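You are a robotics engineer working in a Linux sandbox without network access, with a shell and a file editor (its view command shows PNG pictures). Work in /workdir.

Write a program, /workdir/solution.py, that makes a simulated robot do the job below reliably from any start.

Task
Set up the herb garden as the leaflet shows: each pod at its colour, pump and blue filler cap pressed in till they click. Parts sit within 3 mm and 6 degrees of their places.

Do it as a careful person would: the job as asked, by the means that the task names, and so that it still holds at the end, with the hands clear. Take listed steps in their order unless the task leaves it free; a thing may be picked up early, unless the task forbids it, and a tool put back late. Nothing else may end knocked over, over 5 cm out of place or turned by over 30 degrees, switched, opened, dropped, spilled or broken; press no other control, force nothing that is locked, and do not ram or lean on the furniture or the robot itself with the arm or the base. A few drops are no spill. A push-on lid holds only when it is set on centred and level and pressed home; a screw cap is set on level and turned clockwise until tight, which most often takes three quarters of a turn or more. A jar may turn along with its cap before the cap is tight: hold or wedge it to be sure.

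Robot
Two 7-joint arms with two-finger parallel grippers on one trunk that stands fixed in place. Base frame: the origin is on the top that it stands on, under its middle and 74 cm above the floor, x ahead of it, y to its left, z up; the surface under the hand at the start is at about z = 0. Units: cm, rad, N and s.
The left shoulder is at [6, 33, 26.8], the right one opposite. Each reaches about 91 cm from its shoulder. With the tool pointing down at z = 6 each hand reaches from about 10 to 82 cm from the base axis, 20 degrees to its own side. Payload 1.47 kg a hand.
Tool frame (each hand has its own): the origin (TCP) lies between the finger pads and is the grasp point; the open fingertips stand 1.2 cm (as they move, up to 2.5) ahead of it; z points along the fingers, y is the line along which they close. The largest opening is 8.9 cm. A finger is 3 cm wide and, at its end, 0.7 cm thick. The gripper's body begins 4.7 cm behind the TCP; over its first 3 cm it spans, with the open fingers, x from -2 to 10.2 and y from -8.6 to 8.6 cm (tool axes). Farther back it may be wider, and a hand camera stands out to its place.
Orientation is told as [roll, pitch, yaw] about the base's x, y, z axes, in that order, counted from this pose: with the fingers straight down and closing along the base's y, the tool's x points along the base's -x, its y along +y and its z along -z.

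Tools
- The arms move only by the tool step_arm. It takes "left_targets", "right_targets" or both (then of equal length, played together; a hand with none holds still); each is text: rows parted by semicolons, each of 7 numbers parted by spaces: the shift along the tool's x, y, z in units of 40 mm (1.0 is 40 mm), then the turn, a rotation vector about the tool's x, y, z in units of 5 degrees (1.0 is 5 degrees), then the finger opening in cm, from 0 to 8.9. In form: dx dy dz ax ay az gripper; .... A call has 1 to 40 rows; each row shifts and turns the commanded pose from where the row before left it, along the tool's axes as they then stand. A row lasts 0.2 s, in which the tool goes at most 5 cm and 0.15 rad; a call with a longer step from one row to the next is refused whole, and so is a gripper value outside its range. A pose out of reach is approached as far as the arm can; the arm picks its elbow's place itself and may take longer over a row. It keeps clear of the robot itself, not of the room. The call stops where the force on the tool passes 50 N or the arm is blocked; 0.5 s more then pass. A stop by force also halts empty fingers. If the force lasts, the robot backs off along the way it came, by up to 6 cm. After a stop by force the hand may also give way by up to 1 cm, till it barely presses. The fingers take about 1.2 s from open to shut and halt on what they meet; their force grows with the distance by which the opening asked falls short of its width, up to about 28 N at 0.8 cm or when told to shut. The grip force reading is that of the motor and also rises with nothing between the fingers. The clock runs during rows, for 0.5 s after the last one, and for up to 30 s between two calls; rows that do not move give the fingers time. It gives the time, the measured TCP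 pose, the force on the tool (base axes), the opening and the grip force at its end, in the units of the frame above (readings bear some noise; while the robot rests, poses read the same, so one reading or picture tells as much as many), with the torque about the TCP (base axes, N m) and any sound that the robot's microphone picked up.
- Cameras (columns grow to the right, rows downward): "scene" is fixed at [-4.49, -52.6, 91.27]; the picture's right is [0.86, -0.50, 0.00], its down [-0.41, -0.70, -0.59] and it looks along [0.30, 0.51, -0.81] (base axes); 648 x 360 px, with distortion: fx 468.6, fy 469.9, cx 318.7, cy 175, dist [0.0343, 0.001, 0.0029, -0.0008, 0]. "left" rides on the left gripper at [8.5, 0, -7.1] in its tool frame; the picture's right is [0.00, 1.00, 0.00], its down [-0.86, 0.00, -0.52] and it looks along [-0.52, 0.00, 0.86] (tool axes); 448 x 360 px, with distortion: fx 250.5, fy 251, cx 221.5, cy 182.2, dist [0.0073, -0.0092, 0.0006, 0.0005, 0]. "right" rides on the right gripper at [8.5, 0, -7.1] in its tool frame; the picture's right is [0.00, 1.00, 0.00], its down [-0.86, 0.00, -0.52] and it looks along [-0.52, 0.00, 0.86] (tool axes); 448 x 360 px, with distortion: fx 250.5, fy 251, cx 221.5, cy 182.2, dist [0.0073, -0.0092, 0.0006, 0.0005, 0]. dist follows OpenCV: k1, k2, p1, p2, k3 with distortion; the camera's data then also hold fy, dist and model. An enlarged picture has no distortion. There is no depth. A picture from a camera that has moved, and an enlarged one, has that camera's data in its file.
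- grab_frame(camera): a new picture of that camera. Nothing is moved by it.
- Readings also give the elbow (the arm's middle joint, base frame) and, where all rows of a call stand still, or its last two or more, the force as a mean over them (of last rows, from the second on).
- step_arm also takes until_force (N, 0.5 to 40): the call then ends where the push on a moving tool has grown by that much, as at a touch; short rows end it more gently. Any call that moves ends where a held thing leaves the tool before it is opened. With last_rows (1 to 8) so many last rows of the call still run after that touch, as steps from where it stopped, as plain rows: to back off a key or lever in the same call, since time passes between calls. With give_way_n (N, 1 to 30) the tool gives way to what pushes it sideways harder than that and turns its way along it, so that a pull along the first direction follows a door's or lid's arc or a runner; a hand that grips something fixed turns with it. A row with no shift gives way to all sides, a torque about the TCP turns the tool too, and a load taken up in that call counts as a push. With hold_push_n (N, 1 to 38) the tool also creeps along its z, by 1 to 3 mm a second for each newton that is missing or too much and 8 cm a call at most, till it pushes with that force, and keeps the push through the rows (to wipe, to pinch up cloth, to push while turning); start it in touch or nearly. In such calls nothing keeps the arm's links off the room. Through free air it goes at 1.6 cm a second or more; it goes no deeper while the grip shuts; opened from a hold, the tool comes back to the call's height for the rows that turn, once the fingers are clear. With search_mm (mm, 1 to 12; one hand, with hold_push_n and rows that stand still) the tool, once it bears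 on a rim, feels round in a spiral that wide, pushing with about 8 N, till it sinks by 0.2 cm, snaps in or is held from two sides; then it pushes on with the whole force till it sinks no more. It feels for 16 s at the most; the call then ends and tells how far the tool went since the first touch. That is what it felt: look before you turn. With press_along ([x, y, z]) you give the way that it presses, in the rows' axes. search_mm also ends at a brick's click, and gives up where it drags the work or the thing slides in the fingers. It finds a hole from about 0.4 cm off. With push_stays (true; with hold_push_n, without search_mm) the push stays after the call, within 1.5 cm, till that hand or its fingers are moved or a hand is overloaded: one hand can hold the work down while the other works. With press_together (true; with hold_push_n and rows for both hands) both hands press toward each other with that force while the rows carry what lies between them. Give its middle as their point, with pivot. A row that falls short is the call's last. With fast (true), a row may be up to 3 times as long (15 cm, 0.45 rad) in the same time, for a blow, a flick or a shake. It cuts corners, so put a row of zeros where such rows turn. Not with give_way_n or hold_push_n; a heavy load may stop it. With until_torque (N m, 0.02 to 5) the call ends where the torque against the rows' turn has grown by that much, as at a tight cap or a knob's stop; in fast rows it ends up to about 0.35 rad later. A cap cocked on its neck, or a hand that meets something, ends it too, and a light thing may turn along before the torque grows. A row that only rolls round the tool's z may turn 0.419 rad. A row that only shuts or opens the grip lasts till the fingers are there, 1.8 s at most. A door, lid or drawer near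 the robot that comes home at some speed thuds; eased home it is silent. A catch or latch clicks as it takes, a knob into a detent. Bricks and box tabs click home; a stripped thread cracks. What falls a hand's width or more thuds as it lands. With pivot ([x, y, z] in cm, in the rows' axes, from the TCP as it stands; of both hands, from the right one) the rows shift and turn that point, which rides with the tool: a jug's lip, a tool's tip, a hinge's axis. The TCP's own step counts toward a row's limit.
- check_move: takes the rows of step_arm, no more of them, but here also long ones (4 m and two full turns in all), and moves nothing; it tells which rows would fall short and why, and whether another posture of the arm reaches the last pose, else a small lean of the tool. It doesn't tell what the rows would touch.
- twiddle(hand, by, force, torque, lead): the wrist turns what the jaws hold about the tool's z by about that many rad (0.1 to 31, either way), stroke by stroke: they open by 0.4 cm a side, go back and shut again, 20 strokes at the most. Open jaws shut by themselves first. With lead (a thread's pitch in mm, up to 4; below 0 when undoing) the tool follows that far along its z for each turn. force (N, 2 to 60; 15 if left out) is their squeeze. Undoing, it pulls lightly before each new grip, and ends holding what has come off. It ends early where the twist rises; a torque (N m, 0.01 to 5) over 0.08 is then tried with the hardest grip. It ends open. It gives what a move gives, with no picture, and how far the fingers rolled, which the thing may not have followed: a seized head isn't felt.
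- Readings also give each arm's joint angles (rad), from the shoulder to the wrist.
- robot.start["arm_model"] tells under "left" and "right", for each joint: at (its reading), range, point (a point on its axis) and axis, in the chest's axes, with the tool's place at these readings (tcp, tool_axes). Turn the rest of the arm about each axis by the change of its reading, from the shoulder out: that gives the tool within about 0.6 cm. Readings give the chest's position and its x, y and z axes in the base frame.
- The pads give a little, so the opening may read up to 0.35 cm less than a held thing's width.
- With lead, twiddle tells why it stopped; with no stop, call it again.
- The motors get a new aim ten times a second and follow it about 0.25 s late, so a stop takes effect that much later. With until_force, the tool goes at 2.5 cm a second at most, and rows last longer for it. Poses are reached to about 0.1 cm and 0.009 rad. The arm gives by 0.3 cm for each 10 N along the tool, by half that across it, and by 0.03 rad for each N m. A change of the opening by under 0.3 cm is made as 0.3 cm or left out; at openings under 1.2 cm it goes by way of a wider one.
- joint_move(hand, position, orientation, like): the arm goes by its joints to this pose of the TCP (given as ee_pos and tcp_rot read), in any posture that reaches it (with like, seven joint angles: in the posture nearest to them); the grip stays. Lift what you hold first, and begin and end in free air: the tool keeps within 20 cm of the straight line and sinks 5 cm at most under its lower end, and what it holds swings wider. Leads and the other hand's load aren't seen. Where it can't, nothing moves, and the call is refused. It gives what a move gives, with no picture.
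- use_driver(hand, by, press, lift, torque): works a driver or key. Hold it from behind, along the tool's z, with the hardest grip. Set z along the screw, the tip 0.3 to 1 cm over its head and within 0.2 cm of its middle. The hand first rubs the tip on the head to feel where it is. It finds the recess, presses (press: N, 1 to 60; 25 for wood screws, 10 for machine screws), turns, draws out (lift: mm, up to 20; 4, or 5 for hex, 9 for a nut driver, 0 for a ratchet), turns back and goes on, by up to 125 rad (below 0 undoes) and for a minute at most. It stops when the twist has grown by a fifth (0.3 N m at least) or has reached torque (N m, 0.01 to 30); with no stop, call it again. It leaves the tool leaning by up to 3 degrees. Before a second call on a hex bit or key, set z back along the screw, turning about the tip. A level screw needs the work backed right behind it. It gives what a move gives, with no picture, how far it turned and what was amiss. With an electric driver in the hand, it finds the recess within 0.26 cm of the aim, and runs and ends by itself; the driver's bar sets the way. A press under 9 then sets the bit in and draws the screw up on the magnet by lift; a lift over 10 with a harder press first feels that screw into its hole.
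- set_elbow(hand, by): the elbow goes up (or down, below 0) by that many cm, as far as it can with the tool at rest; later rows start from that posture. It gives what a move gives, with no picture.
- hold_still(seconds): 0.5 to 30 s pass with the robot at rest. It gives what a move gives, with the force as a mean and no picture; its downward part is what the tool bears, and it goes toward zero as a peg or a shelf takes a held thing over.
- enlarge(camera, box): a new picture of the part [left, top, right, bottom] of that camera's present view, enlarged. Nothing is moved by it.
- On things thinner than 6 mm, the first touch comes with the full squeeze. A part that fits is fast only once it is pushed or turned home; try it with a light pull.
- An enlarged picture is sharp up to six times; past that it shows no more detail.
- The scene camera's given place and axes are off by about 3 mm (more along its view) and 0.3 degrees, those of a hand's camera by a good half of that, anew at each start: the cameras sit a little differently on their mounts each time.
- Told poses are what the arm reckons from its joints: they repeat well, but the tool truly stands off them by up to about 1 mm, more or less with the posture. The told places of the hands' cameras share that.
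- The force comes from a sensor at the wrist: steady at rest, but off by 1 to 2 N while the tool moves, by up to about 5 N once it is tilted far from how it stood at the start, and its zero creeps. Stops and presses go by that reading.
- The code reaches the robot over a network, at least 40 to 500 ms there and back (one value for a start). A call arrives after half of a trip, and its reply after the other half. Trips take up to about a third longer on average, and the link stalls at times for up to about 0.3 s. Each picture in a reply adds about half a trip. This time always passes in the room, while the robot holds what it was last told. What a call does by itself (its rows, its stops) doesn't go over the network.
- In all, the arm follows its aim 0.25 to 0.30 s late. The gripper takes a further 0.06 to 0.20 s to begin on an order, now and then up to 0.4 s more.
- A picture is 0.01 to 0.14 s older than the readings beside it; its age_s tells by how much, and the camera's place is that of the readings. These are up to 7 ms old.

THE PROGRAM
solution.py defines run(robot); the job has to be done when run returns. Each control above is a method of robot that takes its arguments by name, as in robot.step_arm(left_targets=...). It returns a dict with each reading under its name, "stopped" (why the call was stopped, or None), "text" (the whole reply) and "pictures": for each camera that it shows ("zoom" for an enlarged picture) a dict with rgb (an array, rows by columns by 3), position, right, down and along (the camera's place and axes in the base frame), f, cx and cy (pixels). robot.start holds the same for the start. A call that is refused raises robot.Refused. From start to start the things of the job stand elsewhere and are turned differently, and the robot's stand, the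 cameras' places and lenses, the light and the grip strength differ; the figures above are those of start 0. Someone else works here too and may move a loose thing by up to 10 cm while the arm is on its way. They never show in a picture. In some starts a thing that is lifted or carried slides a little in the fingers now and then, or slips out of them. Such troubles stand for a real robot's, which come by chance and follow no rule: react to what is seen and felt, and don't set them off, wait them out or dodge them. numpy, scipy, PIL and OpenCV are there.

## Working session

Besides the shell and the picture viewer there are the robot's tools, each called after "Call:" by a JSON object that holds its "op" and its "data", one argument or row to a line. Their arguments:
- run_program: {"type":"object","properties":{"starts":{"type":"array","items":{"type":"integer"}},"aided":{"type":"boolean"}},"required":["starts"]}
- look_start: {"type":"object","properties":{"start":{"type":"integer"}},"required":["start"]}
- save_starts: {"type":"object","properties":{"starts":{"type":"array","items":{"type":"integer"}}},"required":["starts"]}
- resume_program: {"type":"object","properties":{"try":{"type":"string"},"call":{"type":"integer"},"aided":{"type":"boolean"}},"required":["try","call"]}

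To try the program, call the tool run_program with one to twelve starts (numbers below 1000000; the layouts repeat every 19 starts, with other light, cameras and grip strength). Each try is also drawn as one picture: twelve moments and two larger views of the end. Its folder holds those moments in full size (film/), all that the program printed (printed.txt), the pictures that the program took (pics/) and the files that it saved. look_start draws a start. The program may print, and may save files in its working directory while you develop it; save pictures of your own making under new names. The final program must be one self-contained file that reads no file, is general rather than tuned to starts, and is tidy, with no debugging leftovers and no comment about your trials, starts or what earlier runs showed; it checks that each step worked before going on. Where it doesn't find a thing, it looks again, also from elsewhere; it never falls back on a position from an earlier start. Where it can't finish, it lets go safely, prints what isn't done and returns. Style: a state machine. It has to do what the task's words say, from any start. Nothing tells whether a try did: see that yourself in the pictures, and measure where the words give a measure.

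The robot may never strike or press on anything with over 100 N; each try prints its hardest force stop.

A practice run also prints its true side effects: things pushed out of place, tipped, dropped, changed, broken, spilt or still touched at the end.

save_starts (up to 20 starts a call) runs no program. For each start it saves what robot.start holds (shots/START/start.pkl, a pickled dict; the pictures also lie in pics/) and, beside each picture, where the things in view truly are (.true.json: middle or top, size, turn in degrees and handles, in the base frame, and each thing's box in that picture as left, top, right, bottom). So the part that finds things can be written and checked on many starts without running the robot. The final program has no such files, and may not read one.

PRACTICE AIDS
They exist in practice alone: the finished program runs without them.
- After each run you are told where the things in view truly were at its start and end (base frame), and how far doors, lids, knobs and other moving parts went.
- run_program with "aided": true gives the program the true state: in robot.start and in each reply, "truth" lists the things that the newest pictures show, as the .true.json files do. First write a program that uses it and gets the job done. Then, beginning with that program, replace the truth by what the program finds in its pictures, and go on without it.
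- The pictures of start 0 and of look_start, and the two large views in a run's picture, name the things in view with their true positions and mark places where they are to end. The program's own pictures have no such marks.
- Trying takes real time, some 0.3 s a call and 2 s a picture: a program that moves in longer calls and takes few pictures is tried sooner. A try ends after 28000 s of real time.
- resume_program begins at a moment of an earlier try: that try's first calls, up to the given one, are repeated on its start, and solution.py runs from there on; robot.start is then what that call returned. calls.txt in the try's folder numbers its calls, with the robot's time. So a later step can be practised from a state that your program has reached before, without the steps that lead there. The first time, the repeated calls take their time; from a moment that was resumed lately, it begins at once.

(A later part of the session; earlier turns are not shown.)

```bash
cd /workdir/dev; ls; wc -l src/*; cat src/a_geom.py src/b_arm.py
```

```text
base.py
build.sh
dev.sh
e1.py
e2.py
e3.py
e4.py
ed.py
lv.py
mont.py
src
tools.py
tr.sh
vt.py
x_common.py
z_dev.py
z_press.py
z_reach.py
   83 src/a_geom.py
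  110 src/b_arm.py
  319 src/c_shapes.py
  292 src/d_vision.py
  315 src/e_things.py
  247 src/f_plan.py
  340 src/g_job.py
 1706 total
import collections
import enum
import functools
import heapq
import itertools

import cv2
import numpy as np
from scipy.spatial.transform import Rotation


# ---------------------------------------------------------------- geometry

UP = np.array([0.0, 0.0, 1.0])
TOOL_DOWN = np.diag([-1.0, 1.0, -1.0])


def unit(v):
    return v / np.maximum(np.linalg.norm(v, axis=-1, keepdims=True), 1e-9)


def wrap(angle):
    return (angle + np.pi) % (2 * np.pi) - np.pi


def turn(vector):
    return Rotation.from_rotvec(vector).as_matrix()


def turn_vector(matrix):
    return Rotation.from_matrix(matrix).as_rotvec()


def turn_between(a, b):
    """The smallest rotation that takes direction a to direction b."""
    axis = np.cross(a, b)
    return turn(unit(axis) * np.arctan2(np.linalg.norm(axis), a @ b))


def frame(position=(0, 0, 0), axes=np.eye(3)):
    pose = np.eye(4)
    pose[:3, :3], pose[:3, 3] = axes, position
    return pose


def upright(position, yaw=0.0):
    return frame(position, turn(UP * yaw))


def shifted(pose, shift):
    return frame(shift) @ pose


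def carry(pose, points):
    return np.asarray(points, float) @ pose[:3, :3].T + pose[:3, 3]


inverse = np.linalg.inv


def split(axes):
    """Yaw and lean (a level rotation vector, applied after the yaw) of a frame."""
    lean = turn_between(UP, axes[:, 2])
    level = lean.T @ axes
    return np.arctan2(level[1, 0], level[0, 0]), turn_vector(lean)


def tilt_of(pose):
    return np.arccos(np.clip(pose[2, 2], -1, 1))


def tool_axes(yaw, pitch=0.0, roll=0.0):
    """Axes of a downward tool; a positive pitch lifts its camera's side."""
    return Rotation.from_euler("xyz", [roll, pitch, yaw]).as_matrix() @ TOOL_DOWN


def apart(a, b):
    """The distance and the angle between two poses."""
    return np.linalg.norm(a[:3, 3] - b[:3, 3]), np.arccos(np.clip(((a[:3, :3] * b[:3, :3]).sum() - 1) / 2, -1, 1))


def levelled(pose):
    return upright(pose[:3, 3], split(pose[:3, :3])[0])


# ---------------------------------------------------------------- the arms

OPEN = 8.9
TOUCH = 5.0


class Trouble(Exception):
    """A step did not go as planned; it may be tried again."""


class Arm:
    """Moves one hand along straight lines and keeps its last readings."""

    def __init__(self, robot, side):
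        self.robot, self.side = robot, side
        self.base = np.array(robot.start["arm_model"][side]["point"][0]) * [1, 1, 0]
        self.outward = np.sign(self.base[1])
        self.opening = OPEN
        self.read(robot.start)

    def read(self, reply):
        self.reply = reply
        self.pose = frame(reply[self.side + "_ee_pos"], tool_axes(*reply[self.side + "_tcp_rot"][::-1]))
        self.gap = reply[self.side + "_finger_gap"]
        self.force = np.array(reply[self.side + "_force"])
        self.wrist = reply[self.side + "_joint angles"][6]
        return reply

    def bearing(self, position):
        x, y = (position - self.base)[:2]
        return np.arctan2(y, x)

    def twist(self, pose):
        """The wrist's turn at a pose: 0 with the camera pointing away from the arm's base."""
        yaw, _ = split(pose[:3, :3] @ TOOL_DOWN)
        return wrap(yaw - self.bearing(carry(pose, [0, 0, -24])) - np.pi)

    def swing(self, start, goal):
        """Poses from start to goal that go round the arm's base and turn the hand the way its wrist allows."""
        (yaw0, lean0), (yaw1, lean1) = split(start[:3, :3] @ TOOL_DOWN), split(goal[:3, :3] @ TOOL_DOWN)
        polar0, polar1 = (np.array([np.linalg.norm((pose[:3, 3] - self.base)[:2]), self.bearing(pose[:3, 3]), pose[2, 3]])
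                          for pose in (start, goal))
        twist = self.twist(start)
        if np.allclose(start[:3, :3], self.pose[:3, :3], atol=0.3):
            twist = self.outward * self.wrist + wrap(twist - self.outward * self.wrist)
        sweep = self.twist(goal) - twist + polar1[1] - polar0[1]
        sweep += wrap(yaw1 - yaw0 - sweep)
        count = int(max(abs(sweep) / 0.5, np.linalg.norm(lean1 - lean0) / 0.4, apart(start, goal)[0] / 7)) + 1
        way = []
        for share in np.arange(1, count + 1) / count:
            radius, bearing, z = polar0 + share * (polar1 - polar0)
            way.append(frame(self.base + [radius * np.cos(bearing), radius * np.sin(bearing), z],
                             turn(lean0 + share * (lean1 - lean0)) @ tool_axes(yaw0 + share * sweep)))
        return way

    def rows(self, way, stride, angle):
        rows, here = [], self.pose
        for goal in way:
            shift, spin = goal[:3, 3] - here[:3, 3], turn_vector(here[:3, :3].T @ goal[:3, :3])
            count = int(max(np.linalg.norm(shift) / stride, np.linalg.norm(spin) / angle)) + 1
            for k in range(count):
                axes = here[:3, :3] @ turn(spin * k / count)
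                row = [*(axes.T @ shift / count / 4), *(np.degrees(spin) / count / 5), self.opening]
                rows.append(" ".join(f"{v:.5f}" for v in row))
            here = goal
        return rows

    def send(self, rows, **options):
        for k in range(0, len(rows), 40):
            reply = self.read(self.robot.step_arm(**{self.side + "_targets": ";".join(rows[k:k + 40])}, **options))
            if reply["stopped"]:
                break
        return reply

    def reaches(self, way):
        try:
            reply = self.robot.check_move(**{self.side + "_targets": ";".join(self.rows(way, 200, 3))})
        except self.robot.Refused:
            return False
        return "fall short" not in reply["text"]

    def follow(self, way, stride=4.0, **options):
        return self.send(self.rows(way, stride, 0.14), **options)

    def go(self, way, stride=4.0, **options):
        """Follow a way that has to be free."""
        stopped = self.follow(way, stride, **options)["stopped"]
        distance, angle = apart(self.pose, way[-1])
        if stopped or distance > 1.5 or angle > 0.08:
            raise Trouble(f"the {self.side} hand did not get through ({stopped or 'out of reach'})")

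    def feel_way(self, pose):
        """Go to a pose among the things: slowly, stopping at a touch, and closely."""
        self.go([pose], 0.5, until_force=TOUCH)
        self.correct(pose)

    def correct(self, pose):
        for _ in range(2):
            distance, angle = apart(self.pose, pose)
            if distance > 0.08 or angle > 0.006:
                self.go([pose])

    def rest(self, count=1):
        return [f"0 0 0 0 0 0 {self.opening:.3f}"] * count

    def set_opening(self, opening):
        self.opening = float(np.clip(opening, 0, OPEN))
        return self.send(self.rest())
```

```bash
cd /workdir/dev; cat src/c_shapes.py src/d_vision.py
```

```text
# ---------------------------------------------------------------- shapes of the things

MOST_PLANES = 14


def span(half, middle=0.0):
    return middle - half, middle + half


def grid(xs, ys, zs):
    return np.stack(np.meshgrid(xs, ys, zs, indexing="ij"), 3).reshape(-1, 3).astype(float)


def spaced(a, b, step):
    count = max(int(np.linalg.norm(np.subtract(b, a)) / step), 2)
    return np.linspace(a, b, 2 * count + 1)[1::2]


def circle(radius, z, count, centre=(0, 0)):
    angles = np.arange(count) * 2 * np.pi / count
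    return np.stack([centre[0] + radius * np.cos(angles), centre[1] + radius * np.sin(angles), np.full(count, z)], 1)


def corners(points):
    return grid(*zip(points.min(0), points.max(0)))


def heights(planes, points):
    """How far the points are outside the solids' faces: an array of faces by solids by points."""
    faces = planes.transpose(1, 0, 2).reshape(-1, 4).astype(np.float32)
    return (faces[:, :3] @ points.T.astype(np.float32) + faces[:, 3:]).reshape(MOST_PLANES, len(planes), len(points))


class Shape:
    """A thing as convex solids, with the edges and the colours that a camera sees on it."""

    def __init__(self, step=0.3, clear=False):
        self.step, self.clear = step, clear
        self.planes = np.zeros((0, MOST_PLANES, 4))
        self.skin = np.zeros((0, 3))
        self.hulls = []
        self.points, self.tangents = np.zeros((0, 3)), np.zeros((0, 3))
        self.patches = {}

    def solid(self, planes, skin, hull):
        padding = np.tile(planes[-1], (MOST_PLANES - len(planes), 1))
        self.planes = np.concatenate([self.planes, [np.vstack([planes, padding])]])
        self.skin = np.vstack([self.skin, skin])
        if hull is not None:
            self.hulls.append(hull)
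        return self

    def box(self, xs, ys, zs, bevel=0.0, outline=True):
        low, high = np.array([xs, ys, zs], float).T
        planes = np.vstack([np.c_[np.eye(3), -high], np.c_[-np.eye(3), low]])
        counts = np.ceil((high - low) / (2.5 * self.step)).astype(int) + 1
        points = grid(*map(np.linspace, low, high, counts))
        skin = points[(np.isclose(points, low) | np.isclose(points, high)).any(1)]
        signs = np.array(list(itertools.product((-1, 1), repeat=3)))
        ball = unit(np.array([p for p in itertools.product((0, 1), repeat=3) if any(p)], float))
        hull = (low + high) / 2 + signs[:, None] * ((high - low) / 2 - bevel + bevel * ball)
        return self.solid(planes, skin, hull.reshape(-1, 3) if outline else None)

    def turned(self, profile, centre=(0, 0), outline=True):
        """A convex solid of revolution through the (radius, z) pairs of the profile."""
        radii, heights = np.array(profile, float).T
        slope = (radii[-1] - radii[0]) / (heights[-1] - heights[0]) if len(profile) == 2 else 0.0
        foot = radii[0] if len(profile) == 2 else radii.max()
        sides = circle(1, -slope, MOST_PLANES - 2)
        offsets = slope * heights[0] - 0.97 * foot - sides[:, :2] @ centre
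        planes = np.vstack([np.c_[sides, offsets], [0, 0, 1, -heights[-1]], [0, 0, -1, heights[0]]])
        skin = [circle(np.interp(z, heights, radii), z, 16, centre) for z in np.linspace(heights[0], heights[-1], 4)]
        hull = np.vstack([circle(r, z, 36, centre) for r, z in profile])
        return self.solid(planes, np.vstack(skin), hull if outline else None)

    def edge(self, points, tangents):
        self.points = np.vstack([self.points, points])
        self.tangents = np.vstack([self.tangents, unit(np.broadcast_to(tangents, np.shape(points)))])
        return self

    def line(self, a, b, step=None):
        return self.edge(spaced(a, b, step or self.step), np.subtract(b, a))

    def rectangle(self, xs, ys, z, step=None):
        corners = [(xs[0], ys[0], z), (xs[1], ys[0], z), (xs[1], ys[1], z), (xs[0], ys[1], z)]
        for a, b in zip(corners, corners[1:] + corners[:1]):
            self.line(a, b, step)
        return self

    def ring(self, radius, z, centre=(0, 0), step=None):
        count = max(int(2 * np.pi * radius / (step or self.step)), 8)
        return self.edge(circle(radius, z, count, centre), np.cross(UP, circle(1, 0, count)))

    def patch(self, colour, points):
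        self.patches[colour] = np.vstack([self.patches.get(colour, np.zeros((0, 3))), points])
        return self

    def fill(self, other, pose=np.eye(4)):
        """Take in the solids of another shape."""
        self.planes = np.concatenate([self.planes, other.planes @ inverse(pose)])
        return self

    def add(self, other, pose=np.eye(4)):
        self.fill(other, pose)
        self.skin = np.vstack([self.skin, carry(pose, other.skin)])
        self.hulls += [carry(pose, hull) for hull in other.hulls]
        self.edge(carry(pose, other.points), other.tangents @ pose[:3, :3].T)
        for colour, points in other.patches.items():
            self.patch(colour, carry(pose, points))
        return self

    def near(self, points, reach):
        """The solids that may come within reach of what the points enclose."""
        return self.planes[heights(self.planes, points).min(2).max(0) < reach]

    def distances(self, points, reach):
        """How near the points come to each solid that is within reach; below 0 inside it."""
        gaps = heights(self.near(corners(points), reach), points).max(0).min(1)
        return gaps[gaps < reach]

    def hides(self, points, eye, margin):
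        """Which points the solids, grown by the margin, hide from the eye."""
        if self.clear or not len(self.planes) or not len(points):
            return np.zeros(len(points), bool)
        planes = self.near(np.vstack([corners(points), eye]), margin) if len(self.planes) > 8 else self.planes
        start = heights(planes, points) - margin
        slope = heights(planes, eye[None]) - margin - start
        crossing = -start / np.where(slope == 0, 1e-9, slope)
        enters = np.where(slope < 0, crossing, 0).max(0, initial=0)
        leaves = np.where(slope >= 0, crossing, 1).min(0, initial=1)
        return (enters < leaves).any(0)


BOARD_TOP = 0.8
TANK_TOP = 7.2
SEAT = (0.0, 1.8, 0.7)
PUMP_TOP = 4.05
SOCKET_Y = 6.2
TENON = 2.4
POST_LENGTH = 14.4
DECK_TOP = 0.4
HOLES = {"green": (-8.7, -1.6), "purple": (-2.9, -1.6), "yellow": (2.9, -1.6), "red": (8.7, -1.6)}
FILLER = (8.7, 2.7)
HANDLE_Y = 2.4
BASKET = 2.7
FLANGE_TOP = 3.66
PLUG = 0.58
CAP_TOP = 1.92
LAMP_Y = -7.76
POST_HOLDER = (8.1, -2.5, BOARD_TOP)
HOOD_TO_BOARD = (0, 2.8, 0)
DECK_TO_BOARD = (0, -8.0, 0)
POD_HOLDERS = (-10.5, -4.9, 0.7, 6.3)
POD_ROW = 7.5
LEAFLET_LEAN = frame([0, 0, 0.6], turn(UP * -np.pi / 2) @ turn([np.radians(60), 0, 0]))


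def tank_shape():
    """Origin under the middle of the trough; the post's socket is toward +y."""
    shape = Shape(0.8)
    for side in (-1, 1):
        shape.box(span(12), span(0.2, side * 4.8), (0, TANK_TOP), outline=False)
        shape.box(span(0.2, side * 11.8), span(5), (0, TANK_TOP), outline=False)
    shape.box(span(12), span(5), (0, 0.4), outline=False)
    shape.box(span(1.7), span(1.2, SOCKET_Y), (0, TANK_TOP), outline=False)
    shape.hulls.append(Shape().box(span(12), span(5), (0, TANK_TOP), bevel=0.1).hulls[0])
    shape.rectangle(span(12), span(5), TANK_TOP).rectangle(span(11.62), span(4.62), TANK_TOP)
    shape.rectangle(span(1.7), span(1.2, SOCKET_Y), TANK_TOP, 0.3)
    shape.rectangle(span(1.14), span(0.64, SOCKET_Y), TANK_TOP, 0.2)
    shape.rectangle(span(2.45), span(1.85, SEAT[1]), 1.1, 0.4).rectangle(span(2.05), span(1.45, SEAT[1]), 1.1, 0.4)
    shape.patch("white", grid(np.linspace(-11, 11, 8), (-4.8, 4.8), TANK_TOP))
    return shape.patch("white", grid((-1.4, -0.5, 0.5, 1.4), (5.3, 7.1), TANK_TOP))


def pump_shape():
    shape = Shape().box(span(2), span(1.4), (0, PUMP_TOP), outline=False)
    shape.rectangle(span(2), span(1.4), 0).rectangle(span(2), span(1.4), PUMP_TOP)
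    shape.turned([(0.28, PUMP_TOP), (0.28, 5.2)]).ring(0.5, 4.25, step=0.2)
    for x, y, _ in grid((-2, 2), (-1.4, 1.4), 0):
        shape.line((x, y, 0), (x, y, PUMP_TOP))
    for x, y, _ in grid(np.add.outer(np.linspace(-1.2, 1.2, 7), (-0.08, 0.08)).ravel(), (-1.4, 1.4), 0):
        shape.line((x, y, 1.2), (x, y, 3.0), 0.9)
    shape.patch("grey", grid((-1.6, 0, 1.6), (-1.41, 1.41), (0.5, 3.6)))
    shape.patch("grey", grid((-2.01, 2.01), (-0.8, 0.8), (0.8, 2.2, 3.6)))
    shape.patch("grey", grid((-1.5, 1.5), (-0.8, 0.8), (-0.01, PUMP_TOP + 0.01)))
    return shape.patch("blue", np.vstack([circle(0.29, 4.5, 6), circle(0.29, 4.9, 6), circle(0.4, 4.26, 6)]))


def deck_shape():
    """Origin on the underside of the plate, where it meets the tank's rim."""
    shape = Shape(0.6).box(span(12), span(5), (0, DECK_TOP))
    shape.box(span(11.5), span(4.5), (-0.7, 0), outline=False)
    shape.box(span(2.8), span(0.6, HANDLE_Y), (DECK_TOP, 2.8), outline=False)
    shape.ring(1.0, DECK_TOP, FILLER, 0.3)
    for colour, (x, y) in HOLES.items():
        shape.ring(2.08, DECK_TOP, (x, y), 0.4).ring(1.63, DECK_TOP, (x, y), 0.4)
        shape.rectangle(span(2.3, x), (-4.92, -3.76), DECK_TOP)
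        shape.patch(colour, circle(1.83, DECK_TOP, 10, (x, y)))
    return shape.patch("grey", grid((-11, -8, -5, 5, 6.5, 11), (1.5, 4.2), DECK_TOP))


def pod_shape(colour):
    shape = Shape().turned([(1.06, 0), (1.55, BASKET)]).turned([(2, BASKET), (2, FLANGE_TOP)]).ring(2, FLANGE_TOP)
    shape.turned([(1.46, FLANGE_TOP), (1.46, 4.3)]).ring(1.46, 4.3).ring(1.23, 4.3)
    return shape.patch(colour, np.vstack([circle(1.8, 3.71, 12), circle(1.38, 4.31, 8), circle(2.0, 3.2, 12)]))


def cone_shape():
    shape = Shape().turned([(0.75, 0), (1.16, 4.6)]).ring(0.24, 4.6).ring(1.16, 4.6)
    return shape.patch("peat", np.vstack([circle(0.75, 4.61, 10), circle(1.12, 3.6, 8), circle(0.98, 1.8, 8)]))


def dome_shape():
    shape = Shape(clear=True).turned([(1.97, 0), (1.97, 1.8), (1.67, 2.5), (1.15, 2.9), (0.3, 3.0)])
    shape.ring(1.74, 0, step=0.5).ring(1.8, 2.27, step=0.5)
    return shape.patch("glass", np.vstack([circle(1.2, 2.7, 10), circle(0.6, 2.2, 6), circle(1.2, 1.2, 10)]))


def cap_shape():
    shape = Shape(0.2).turned([(0.94, 0), (0.94, PLUG)]).turned([(1.41, PLUG), (1.41, 1.8), (1.35, CAP_TOP)])
    shape.ring(1.36, CAP_TOP, step=0.4)
    return shape.patch("blue", np.vstack([circle(0.8, 1.93, 8), circle(1.42, 1.3, 12), circle(0.6, -0.01, 6)]))


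def post_shape():
    shape = Shape(0.25).box(span(1.4), span(0.9), (2.47, POST_LENGTH - 2.47), bevel=0.2)
    for end, inward in ((0, 1), (POST_LENGTH, -1)):
        tip, chamfer, shoulder = end + inward * np.array([0, 0.385, 2.52])
        shape.box(span(1.06), span(0.49), sorted((tip, chamfer)), outline=False).rectangle(span(1.06), span(0.49), tip)
        shape.box(span(1.11), span(0.55), sorted((chamfer, shoulder))).rectangle(span(1.11), span(0.55), chamfer)
        shape.rectangle(span(1.35), span(0.85), shoulder)
    shape.patch("grey", grid((-0.6, 0.6), (-0.56, 0.56), (1.2, POST_LENGTH - 1.2)))
    return shape.patch("grey", grid((-0.6, 0, 0.6), 0, POST_LENGTH + 0.01))


def hood_shape():
    """Origin under the middle of its socket; the lamp lies toward -y."""
    shape = Shape(0.5).box(span(10), span(2.08, LAMP_Y), (0, 1.5), bevel=0.35)
    shape.box(span(1.3), (LAMP_Y + 1.9, -1.1), (0, 1.48), bevel=0.15).box(span(1.64), span(1.14), (0, 2.9), bevel=0.1)
    for x in np.multiply.outer((-1, 1), np.add.outer(3.5 + 0.7 * np.arange(8), (-0.1, 0.1))).ravel():
        shape.line((x, LAMP_Y - 1.2, 1.5), (x, LAMP_Y + 1.2, 1.5), 1.2)
    shape.rectangle(span(1.59), span(1.09), 2.9, 0.4)
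    shape.patch("white", grid((-9.3, -2, 0, 2, 9.3), (LAMP_Y - 1, LAMP_Y + 1), 1.51))
    return shape.patch("white", np.vstack([grid(0, (-5, -3), 1.49), grid((-1, 1), 0, 2.91)]))


def pod_board_shape():
    """The board with the holders for the pods, the cones and the cap."""
    shape = Shape(1.0).box(span(13.45), span(11.45), (0, BOARD_TOP))
    holders = [((x, y), radius, top) for x in POD_HOLDERS for y, radius, top in ((POD_ROW, 1.95, 3.6), (0, 1.35, 2.4))]
    for centre, radius, top in holders + [((11, -3.8), 1.35, 1.5)]:
        shape.turned([(radius, BOARD_TOP), (radius, top)], centre, outline=False).ring(radius - 0.4, top, centre, 0.5)
    return shape.patch("board", grid(np.linspace(-12.6, 12.6, 7), (-10.6, -3.5, 3.5, 10.6), BOARD_TOP))


def lamp_board_shape():
    """The board with the rests for the deck and the hood, and the holder for the post."""
    shape = Shape(1.0).box(span(13.45), span(13.45), (0, BOARD_TOP))
    shape.box(span(1.7, POST_HOLDER[0]), span(1.2, POST_HOLDER[1]), (BOARD_TOP, 3.2))
    for x in (-5.8, 5.8):
        shape.box(span(0.4, x), (4.5, 11.5), (BOARD_TOP, 1.7), outline=False)
        shape.box(span(0.4, x * 1.17), (-13, -8.2), (BOARD_TOP, 1.5), outline=False)
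    return shape.patch("board", grid((-12.6, 12.6), np.linspace(-12.6, 12.6, 7), BOARD_TOP))


def leaflet_shape():
    """Origin under the middle of its lower edge; it leans back toward +x."""
    sheet = Shape(1.5).box(span(21), (0, 29.7), (-0.5, 0), outline=False).rectangle(span(21), (0, 29.7), 0)
    for y in (9.5, 18.3):
        sheet.line((-20, y, 0), (20, y, 0))
    sheet.patch("white", np.vstack([grid(np.linspace(-20.5, 20.5, 12), (0.4, 9), 0), grid((-20.5, 20.5), (3, 6, 12, 15), 0)]))
    return Shape(1.5).add(sheet, LEAFLET_LEAN).box((8, 16), span(21), (0, 13), outline=False)


def stand_shape(bases):
    """The robot's own feet: those of its arms and that of the camera mast between them."""
    shape = Shape(1.0).box((-15, 7), span(5.5), (0, 24), outline=False)
    for base in bases:
        shape.turned([(6.6, 0), (6.6, 1.5)], base[:2], outline=False).turned([(4.8, 0), (4.8, 30)], base[:2], outline=False)
    return shape


def finger_outline(gap, pivot):
    """The edges of the open fingers that the hand's camera sees against the table."""
    shape = Shape(0.1)
    shape.skin = pivot[None]
    for line in (((1.066, -0.009, 1.075), (-0.934, -0.009, 1.075)), ((-1.335, -0.007, 0.62), (-1.335, -0.007, -2.38)),
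                 ((1.538, 0.3, 1.144), (1.538, 0.6, 1.144)), ((1.534, 0.8, 0.91), (1.534, 0.8, 0.21)),
                 ((1.635, 0.81, -0.98), (1.635, 0.81, -2.28))):
        for side in (-1, 1):
            ends = np.add(line, [0, gap / 2, 0]) * [1, side, 1]
            shape.line(*ends, min(0.1, np.linalg.norm(ends[1] - ends[0]) / 8))
    return shape


def finger_tip(gap):
    """How far the fingertips stand ahead of the TCP; the linkage draws them back as it opens."""
    return np.interp(gap, (0, 2, 4, 6, 7.5, 8.9), (2.5, 2.55, 2.45, 2.15, 1.75, 1.2))


@functools.cache
def fingers_shape(gap):
    shape, tip = Shape(0.2), finger_tip(gap)
    for side in (-1, 1):
        for half_width, inner, outer, low, high in ((1.5, 0, 0.7, 3.7, 0), (1.5, 0.7, 1.4, 5, 1.1),
                                                    (1.3, 0, 2.2, 6, 4), (0.8, 0, 4.6, 8.5, 5.5)):
            ys = sorted((side * (gap / 2 + inner), side * (gap / 2 + outer)))
            shape.box(span(half_width), ys, (tip - low, tip - high), outline=False)
< truncated lines 311-334 >
...3), (-50, 92)),
    "table": ((0.17, 0.8), (-0.03, 0.08), (15, 230)),
    "board": ((0.2, 0.58), (0.0, 0.12), (70, 300)),
}
COLOUR_SOFTNESS = (0.04, 0.015, 7.0)
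ANGLE_BINS = 12


def sample(image, pixels):
    pixels = pixels.astype(np.float32).reshape(-1, pixels.shape[-2], 2)
    return cv2.remap(image, pixels, None, cv2.INTER_LINEAR)


def white_balance(rgb):
    """Gains that take the cast out of a picture of the table, whose least warm things are white or grey."""
    pixels = rgb[::4, ::4].reshape(-1, 3).astype(float)
    logs = np.log(pixels[(pixels.mean(1) > 70) & (pixels.max(1) < 250)] + 8)
    warmth = logs[:, 0] - logs[:, 2]
    coolest = logs[warmth <= np.percentile(warmth, 15)]
    cast = np.median(coolest - coolest.mean(1, keepdims=True), 0) - [0.02, 0.0, -0.02]
    return np.exp(-cast)


class View:
    """A picture without distortion, the place it was taken from, and what stood in its way."""

    def __init__(self, rgb, camera, focal, centre, blockers):
        self.rgb, self.camera, self.focal, self.centre = rgb, camera, focal, np.array(centre)
        self.hand = self.blockers = blockers
        self.eye = camera[:3, 3]
        self.size = np.array(rgb.shape[1::-1])
        self.likeness, self.smaller = {}, {}
        lab = cv2.GaussianBlur(cv2.cvtColor(rgb.astype(np.float32) / 255, cv2.COLOR_RGB2Lab), (0, 0), 0.9)
        gain = 50 / (cv2.GaussianBlur(lab[..., :1], (0, 0), 4)[..., None] + 15) * [1, 1.6, 1.6]
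        dx, dy = (cv2.Sobel(lab, cv2.CV_32F, *order) / 8 * gain for order in ((1, 0), (0, 1)))
        self.structure = np.stack([(dx * dx).sum(2), (dx * dy).sum(2), (dy * dy).sum(2)], 2).astype(np.float32)
        self.grain = 0.5 + 1.5 * np.sqrt(np.percentile(self.structure[..., 0] + self.structure[..., 2], 35))

    def reduced(self, factor):
        level = round(4 * np.log2(max(factor, 1)))
        if level not in self.smaller:
            size = np.round(self.size / 2 ** (level / 4)).astype(int)
            scale = size / self.size
            self.smaller[level] = View(cv2.resize(self.rgb, tuple(size), interpolation=cv2.INTER_AREA), self.camera,
                                       self.focal * scale.mean(), (self.centre + 0.5) * scale - 0.5, self.hand)
        return self.smaller[level]

    def edge_maps(self):
        angles = np.arange(ANGLE_BINS) * np.pi / ANGLE_BINS
        return [self.clearness(self.edge_strength(self.structure, np.cos(a), np.sin(a)) / 2).astype(np.float32) for a in angles]

    def project(self, points):
        local = (points - self.eye) @ self.camera[:3, :3]
        depth = np.maximum(local[..., 2:], 1e-3)
        return self.centre + self.focal * local[..., :2] / depth, depth[..., 0]

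    def point_at(self, pixels, z):
        rays = (pixels - self.centre) / self.focal @ self.camera[:3, :2].T + self.camera[:3, 2]
        return self.eye + rays * (z - self.eye[2]) / np.minimum(rays[..., 2:], -1e-3)

    def shows(self, points):
        pixels, _ = self.project(points)
        shown = ((pixels > 2) & (pixels < self.size - 3)).all(1)
        nearer = points[shown] + 0.4 * unit(self.eye - points[shown])
        shown[shown] = ~self.blockers.hides(nearer, self.eye, 0.06)
        return shown

    def colour(self, name):
        """How well each pixel matches a colour, from 0 to 1."""
        if name not in self.likeness:
            smooth = cv2.GaussianBlur(self.rgb.astype(np.float32), (0, 0), 0.8)
            red, green, blue = np.moveaxis(np.log(smooth + 8), 2, 0)
            like = 1.0
            for value, (low, high), soft in zip((red - blue, green - (red + blue) / 2, smooth.mean(2)),
                                                COLOURS[name], COLOUR_SOFTNESS):
                like = like * (0.5 + 0.5 * np.tanh(np.minimum(value - low, high - value) / soft / 2))
            self.likeness[name] = like.astype(np.float32)
        return self.likeness[name]

    def edge_strength(self, structure, nx, ny):
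        """How strongly the picture changes along a normal and not across it."""
        xx, xy, yy = np.moveaxis(structure, -1, 0)
        along = np.maximum(xx * nx * nx + 2 * xy * nx * ny + yy * ny * ny, 0)
        return np.maximum(np.sqrt(along) - np.sqrt(np.maximum(xx + yy - along, 0)), 0)

    def clearness(self, strength):
        return strength ** 2 / (strength ** 2 + self.grain ** 2)


def edges_seen(shape, pose, view):
    """Points on the shape's lines and outlines that it turns to the camera, with their normals in the picture."""
    points, tangents = [shape.points], [shape.tangents]
    for hull in shape.hulls:
        pixels, _ = view.project(carry(pose, hull))
        loop = hull[cv2.convexHull(pixels.astype(np.float32), returnPoints=False)[:, 0]]
        sides = np.roll(loop, -1, 0) - loop
        lengths = np.linalg.norm(sides, axis=1)
        ends = np.cumsum(lengths)
        marks = np.arange(shape.step / 2, ends[-1], shape.step)
        k = np.searchsorted(ends, marks)
        points.append(loop[k] + sides[k] * (1 - (ends[k] - marks) / lengths[k])[:, None])
        tangents.append(unit(sides[k]))
    points, tangents = np.vstack(points), np.vstack(tangents)
    facing = ~shape.hides(points, carry(inverse(pose), view.eye), -0.07)
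    points, tangents = carry(pose, points[facing]), tangents[facing] @ pose[:3, :3].T
    pixels, depth = view.project(points)
    along = (view.project(points + 0.01 * tangents)[0] - pixels) * depth[:, None] / view.focal / 0.01
    keep = np.linalg.norm(along, axis=1) > 0.25
    return points[keep], unit(along[keep][:, ::-1] * [1, -1])


def patches_seen(shape, pose, view):
    eye = carry(inverse(pose), view.eye)
    return {colour: carry(pose, points[~shape.hides(points, eye, -0.07)]) for colour, points in shape.patches.items()}


def match(shape, poses, view, reach, count):
    """Slide the shape, from each pose, up to reach cm over the picture; return the best placings."""
    pixel_size = np.linalg.norm(poses[0][:3, 3] - view.eye) / view.focal
    small = view.reduced(max(0.45 * shape.step, 0.14) / pixel_size)
    margin = int(reach / pixel_size * small.focal / view.focal) + 1
    layers = small.edge_maps + [small.colour(colour) for colour in shape.patches]
    outline = small.project(np.vstack([carry(pose, corners(shape.skin)) for pose in poses]))[0]
    low = np.maximum(outline.min(0) - 2, -margin).astype(int) - margin
    size = np.maximum(np.minimum(outline.max(0) + 3, small.size + margin).astype(int) + margin - low, 2 * margin + 1)
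    layers = np.array([cv2.warpAffine(layer, np.c_[np.eye(2), -low], tuple(size), flags=cv2.INTER_NEAREST) for layer in layers])
    windows = np.lib.stride_tricks.sliding_window_view(layers, (2 * margin + 1,) * 2, axis=(1, 2))

    def mean_over(points, layer):
        corner = np.round(small.project(points)[0]).astype(int) - margin - low
        inside = ((corner >= 0) & (corner < size - 2 * margin)).all(1)
        layer = np.broadcast_to(layer, len(points))
        return windows[layer[inside], corner[inside, 1], corner[inside, 0]].sum(0) / max(len(points), 1)

    found = []
    for pose in poses:
        points, normals = edges_seen(shape, pose, small)
        bins = np.round(np.arctan2(normals[:, 1], normals[:, 0]) / np.pi * ANGLE_BINS).astype(int) % ANGLE_BINS
        score = mean_over(points, bins)
        for k, points in enumerate(patches_seen(shape, pose, small).values()):
            score = score + 0.5 * mean_over(points, ANGLE_BINS + k) / len(shape.patches)
        row, column = np.unravel_index(score.argmax(), score.shape)
        middle = carry(pose, shape.skin.mean(0))
        moved = small.point_at(small.project(middle)[0] + [column - margin, row - margin], middle[2])
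        found.append((score[row, column], shifted(pose, moved - middle)))
    return [pose for _, pose in sorted(found, key=lambda pair: -pair[0])[:count]]


def edge_offsets(shape, pose, view, spread):
    """For each visible edge point: where it is, how it bears on the picture, how far off an edge lies, how surely."""
    points, normals = edges_seen(shape, pose, view)
    shown = view.shows(points)
    points, normals = points[shown], normals[shown]
    if not len(points):
        return points, points, np.zeros(0), np.zeros(0)
    pixels, depth = view.project(points)
    pixel_size = depth[:, None] / view.focal
    spread = np.maximum(spread, 0.8 * pixel_size)
    reach = int(np.median(2.5 * spread / pixel_size)) + 2
    steps = np.arange(-reach, reach + 1)
    structure = sample(view.structure, pixels[:, None] + steps[:, None] * normals[:, None])
    strength = view.edge_strength(structure, normals[:, :1], normals[:, 1:])
    before, here, after = strength[:, :-2], strength[:, 1:-1], strength[:, 2:]
    peaks = (here > before) & (here >= after)
    offsets = (steps[1:-1] + peaks * (after - before) / np.maximum(4 * here - 2 * before - 2 * after, 1e-6)) * pixel_size
    weights = peaks * view.clearness(here) * np.exp(-0.5 * (offsets / spread) ** 2)
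    pulls = weights * np.sqrt(here) + 1e-9
    slant = ((pixels - view.centre) * normals).sum(1) / view.focal
    bearing = np.c_[normals, -slant] @ view.camera[:3, :3].T
    return points, bearing, (pulls * offsets).sum(1) / pulls.sum(1), weights.max(1)


def refine(shape, pose, views, doubt, axes=np.eye(3), spreads=(0.25, 0.15, 0.1, 0.06, 0.04, 0.03)):
    """Pull the pose onto the edges in the views. doubt: how far it may shift (cm) and turn (rad) along the axes."""
    local_middle = shape.skin.mean(0)
    basis = np.kron(np.eye(2), axes)
    stiffness = basis @ np.diag(1 / np.square(doubt)) @ basis.T
    start = pose
    for spread in np.repeat(spreads, 2):
        middle = carry(pose, local_middle)
        gone = np.r_[middle - carry(start, local_middle), turn_vector(pose[:3, :3] @ start[:3, :3].T)]
        normal, pull = stiffness.copy(), -stiffness @ gone
        for view in views:
            points, bearing, offsets, weights = edge_offsets(shape, pose, view, spread)
            jacobian = np.c_[bearing, np.cross(points - middle, bearing)]
            weights = weights * min(1, 40 / max(len(points), 1)) / (0.03 + 0.3 * spread) ** 2
            normal += jacobian.T @ (jacobian * weights[:, None])
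            pull += jacobian.T @ (offsets * weights)
        step = np.linalg.solve(normal, pull)
        pose = frame(middle + step[:3], turn(step[3:])) @ frame(-middle) @ pose
    return pose


def rate(shape, pose, views):
    """The share of the visible edges that the views bear out, and how well the colours agree."""
    edges = np.concatenate([edge_offsets(shape, pose, view, 0.06)[3] for view in views])
    colours = {}
    for view in views:
        for colour, points in patches_seen(shape, pose, view).items():
            points = points[view.shows(points)]
            if len(points):
                colours.setdefault(colour, []).extend(sample(view.colour(colour), view.project(points)[0])[0])
    return edges.sum() / max(len(edges), 20), np.mean([np.mean(v) for v in colours.values()] or [0])


def colour_around(shape, pose, view, colour):
    """How well the colour matches at places just outside the shape's outline."""
    pixels, depth = view.project(carry(pose, shape.skin))
    middle = pixels.mean(0)
    ways = circle(1, 0, 20)[:, :2]
    around = pixels[((pixels - middle) @ ways.T).argmax(0)] + ways * 0.5 * view.focal / depth.mean()
    around = around[view.shows(view.point_at(around, pose[2, 3]))]
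    return sample(view.colour(colour), around)[0] if len(around) else np.zeros(0)


def share_shown(shape, pose, view):
    return view.shows(edges_seen(shape, pose, view)[0]).mean()


def camera_of(picture):
    axes = np.array([picture["right"], picture["down"], picture["along"]], float).T
    return frame(picture["position"], Rotation.from_matrix(axes).as_matrix())


class Eye:
    """A hand's camera. Its first wide view tells it how it sits on the hand and what is white."""

    def __init__(self, arm):
        picture = arm.robot.start["pictures"][arm.side]
        self.arm, self.gains = arm, None
        self.mount = self.told_mount = inverse(arm.pose) @ camera_of(picture)
        self.focal, self.centre = picture["f"], np.array([picture["cx"], picture["cy"]])
        self.size = np.array(picture["rgb"].shape[1::-1])

    def enlarge(self, low, high):
        box = [int(v) for v in (*low, *high)]
        picture = self.arm.robot.enlarge(camera=self.arm.side, box=box)["pictures"]["zoom"]
        self.arm.pose = camera_of(picture) @ inverse(self.told_mount)
        return picture["rgb"].astype(np.float32), picture["f"], np.array([picture["cx"], picture["cy"]]) - 0.5

    def view(self, rgb, focal, centre):
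        fingers = Shape().fill(fingers_shape(round(self.arm.gap, 1)), self.arm.pose)
        return View(np.clip(rgb * self.gains, 0, 255).astype(np.uint8), self.arm.pose @ self.mount, focal, centre, fingers)

    def close_view(self, points, margin):
        """An enlarged view of the points, with a margin in cm around them."""
        local = carry(inverse(self.arm.pose @ self.mount), points)
        depth = np.maximum(local[:, 2:], 4)
        low = np.maximum((self.centre + self.focal * (local[:, :2] - margin) / depth).min(0), 0)
        high = np.minimum((self.centre + self.focal * (local[:, :2] + margin) / depth).max(0), self.size)
        half = self.size / 2 * np.clip(((high - low) / self.size).max(), 0.2, 1)
        middle = np.clip((low + high) / 2, half, self.size - half)
        return self.view(*self.enlarge(middle - half, middle + half))

    def wide_view(self):
        """The whole field at twice the sharpness, put together from its four quarters."""
        focal, centre, tile = 2 * self.focal, 2 * self.centre, self.size // 2 + 4
        whole = np.zeros((*2 * self.size[::-1], 3), np.float32)
        for corner in itertools.product(*zip((0, 0), self.size - tile)):
            rgb, tile_focal, tile_centre = self.enlarge(corner, corner + tile)
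            scale, part = focal / tile_focal, np.zeros_like(whole)
            cv2.warpAffine(rgb + 1, np.c_[scale * np.eye(2), centre - scale * tile_centre], tuple(2 * self.size), part,
                           cv2.INTER_CUBIC, cv2.BORDER_TRANSPARENT)
            shared = (part[..., 0] > 0) & (whole[..., 0] > 0)
            if shared.any():
                part *= whole[shared].sum(0) / part[shared].sum(0)
            whole = np.where(part > 0, part, whole)
        if self.gains is None:
            self.gains = white_balance(whole)
            self.take_bearings(self.view(whole, focal, centre))
        return self.view(whole, focal, centre)

    def take_bearings(self, view):
        view.blockers = Shape()
        seen = refine(finger_outline(self.arm.gap, self.mount[:3, 3]), self.arm.pose, [view],
                      (0.12, 0.12, 0.3, 0.003, 0.003, 0.003), view.camera[:3, :3], (0.25, 0.15, 0.08, 0.04, 0.02))
        self.mount = inverse(seen) @ view.camera
```

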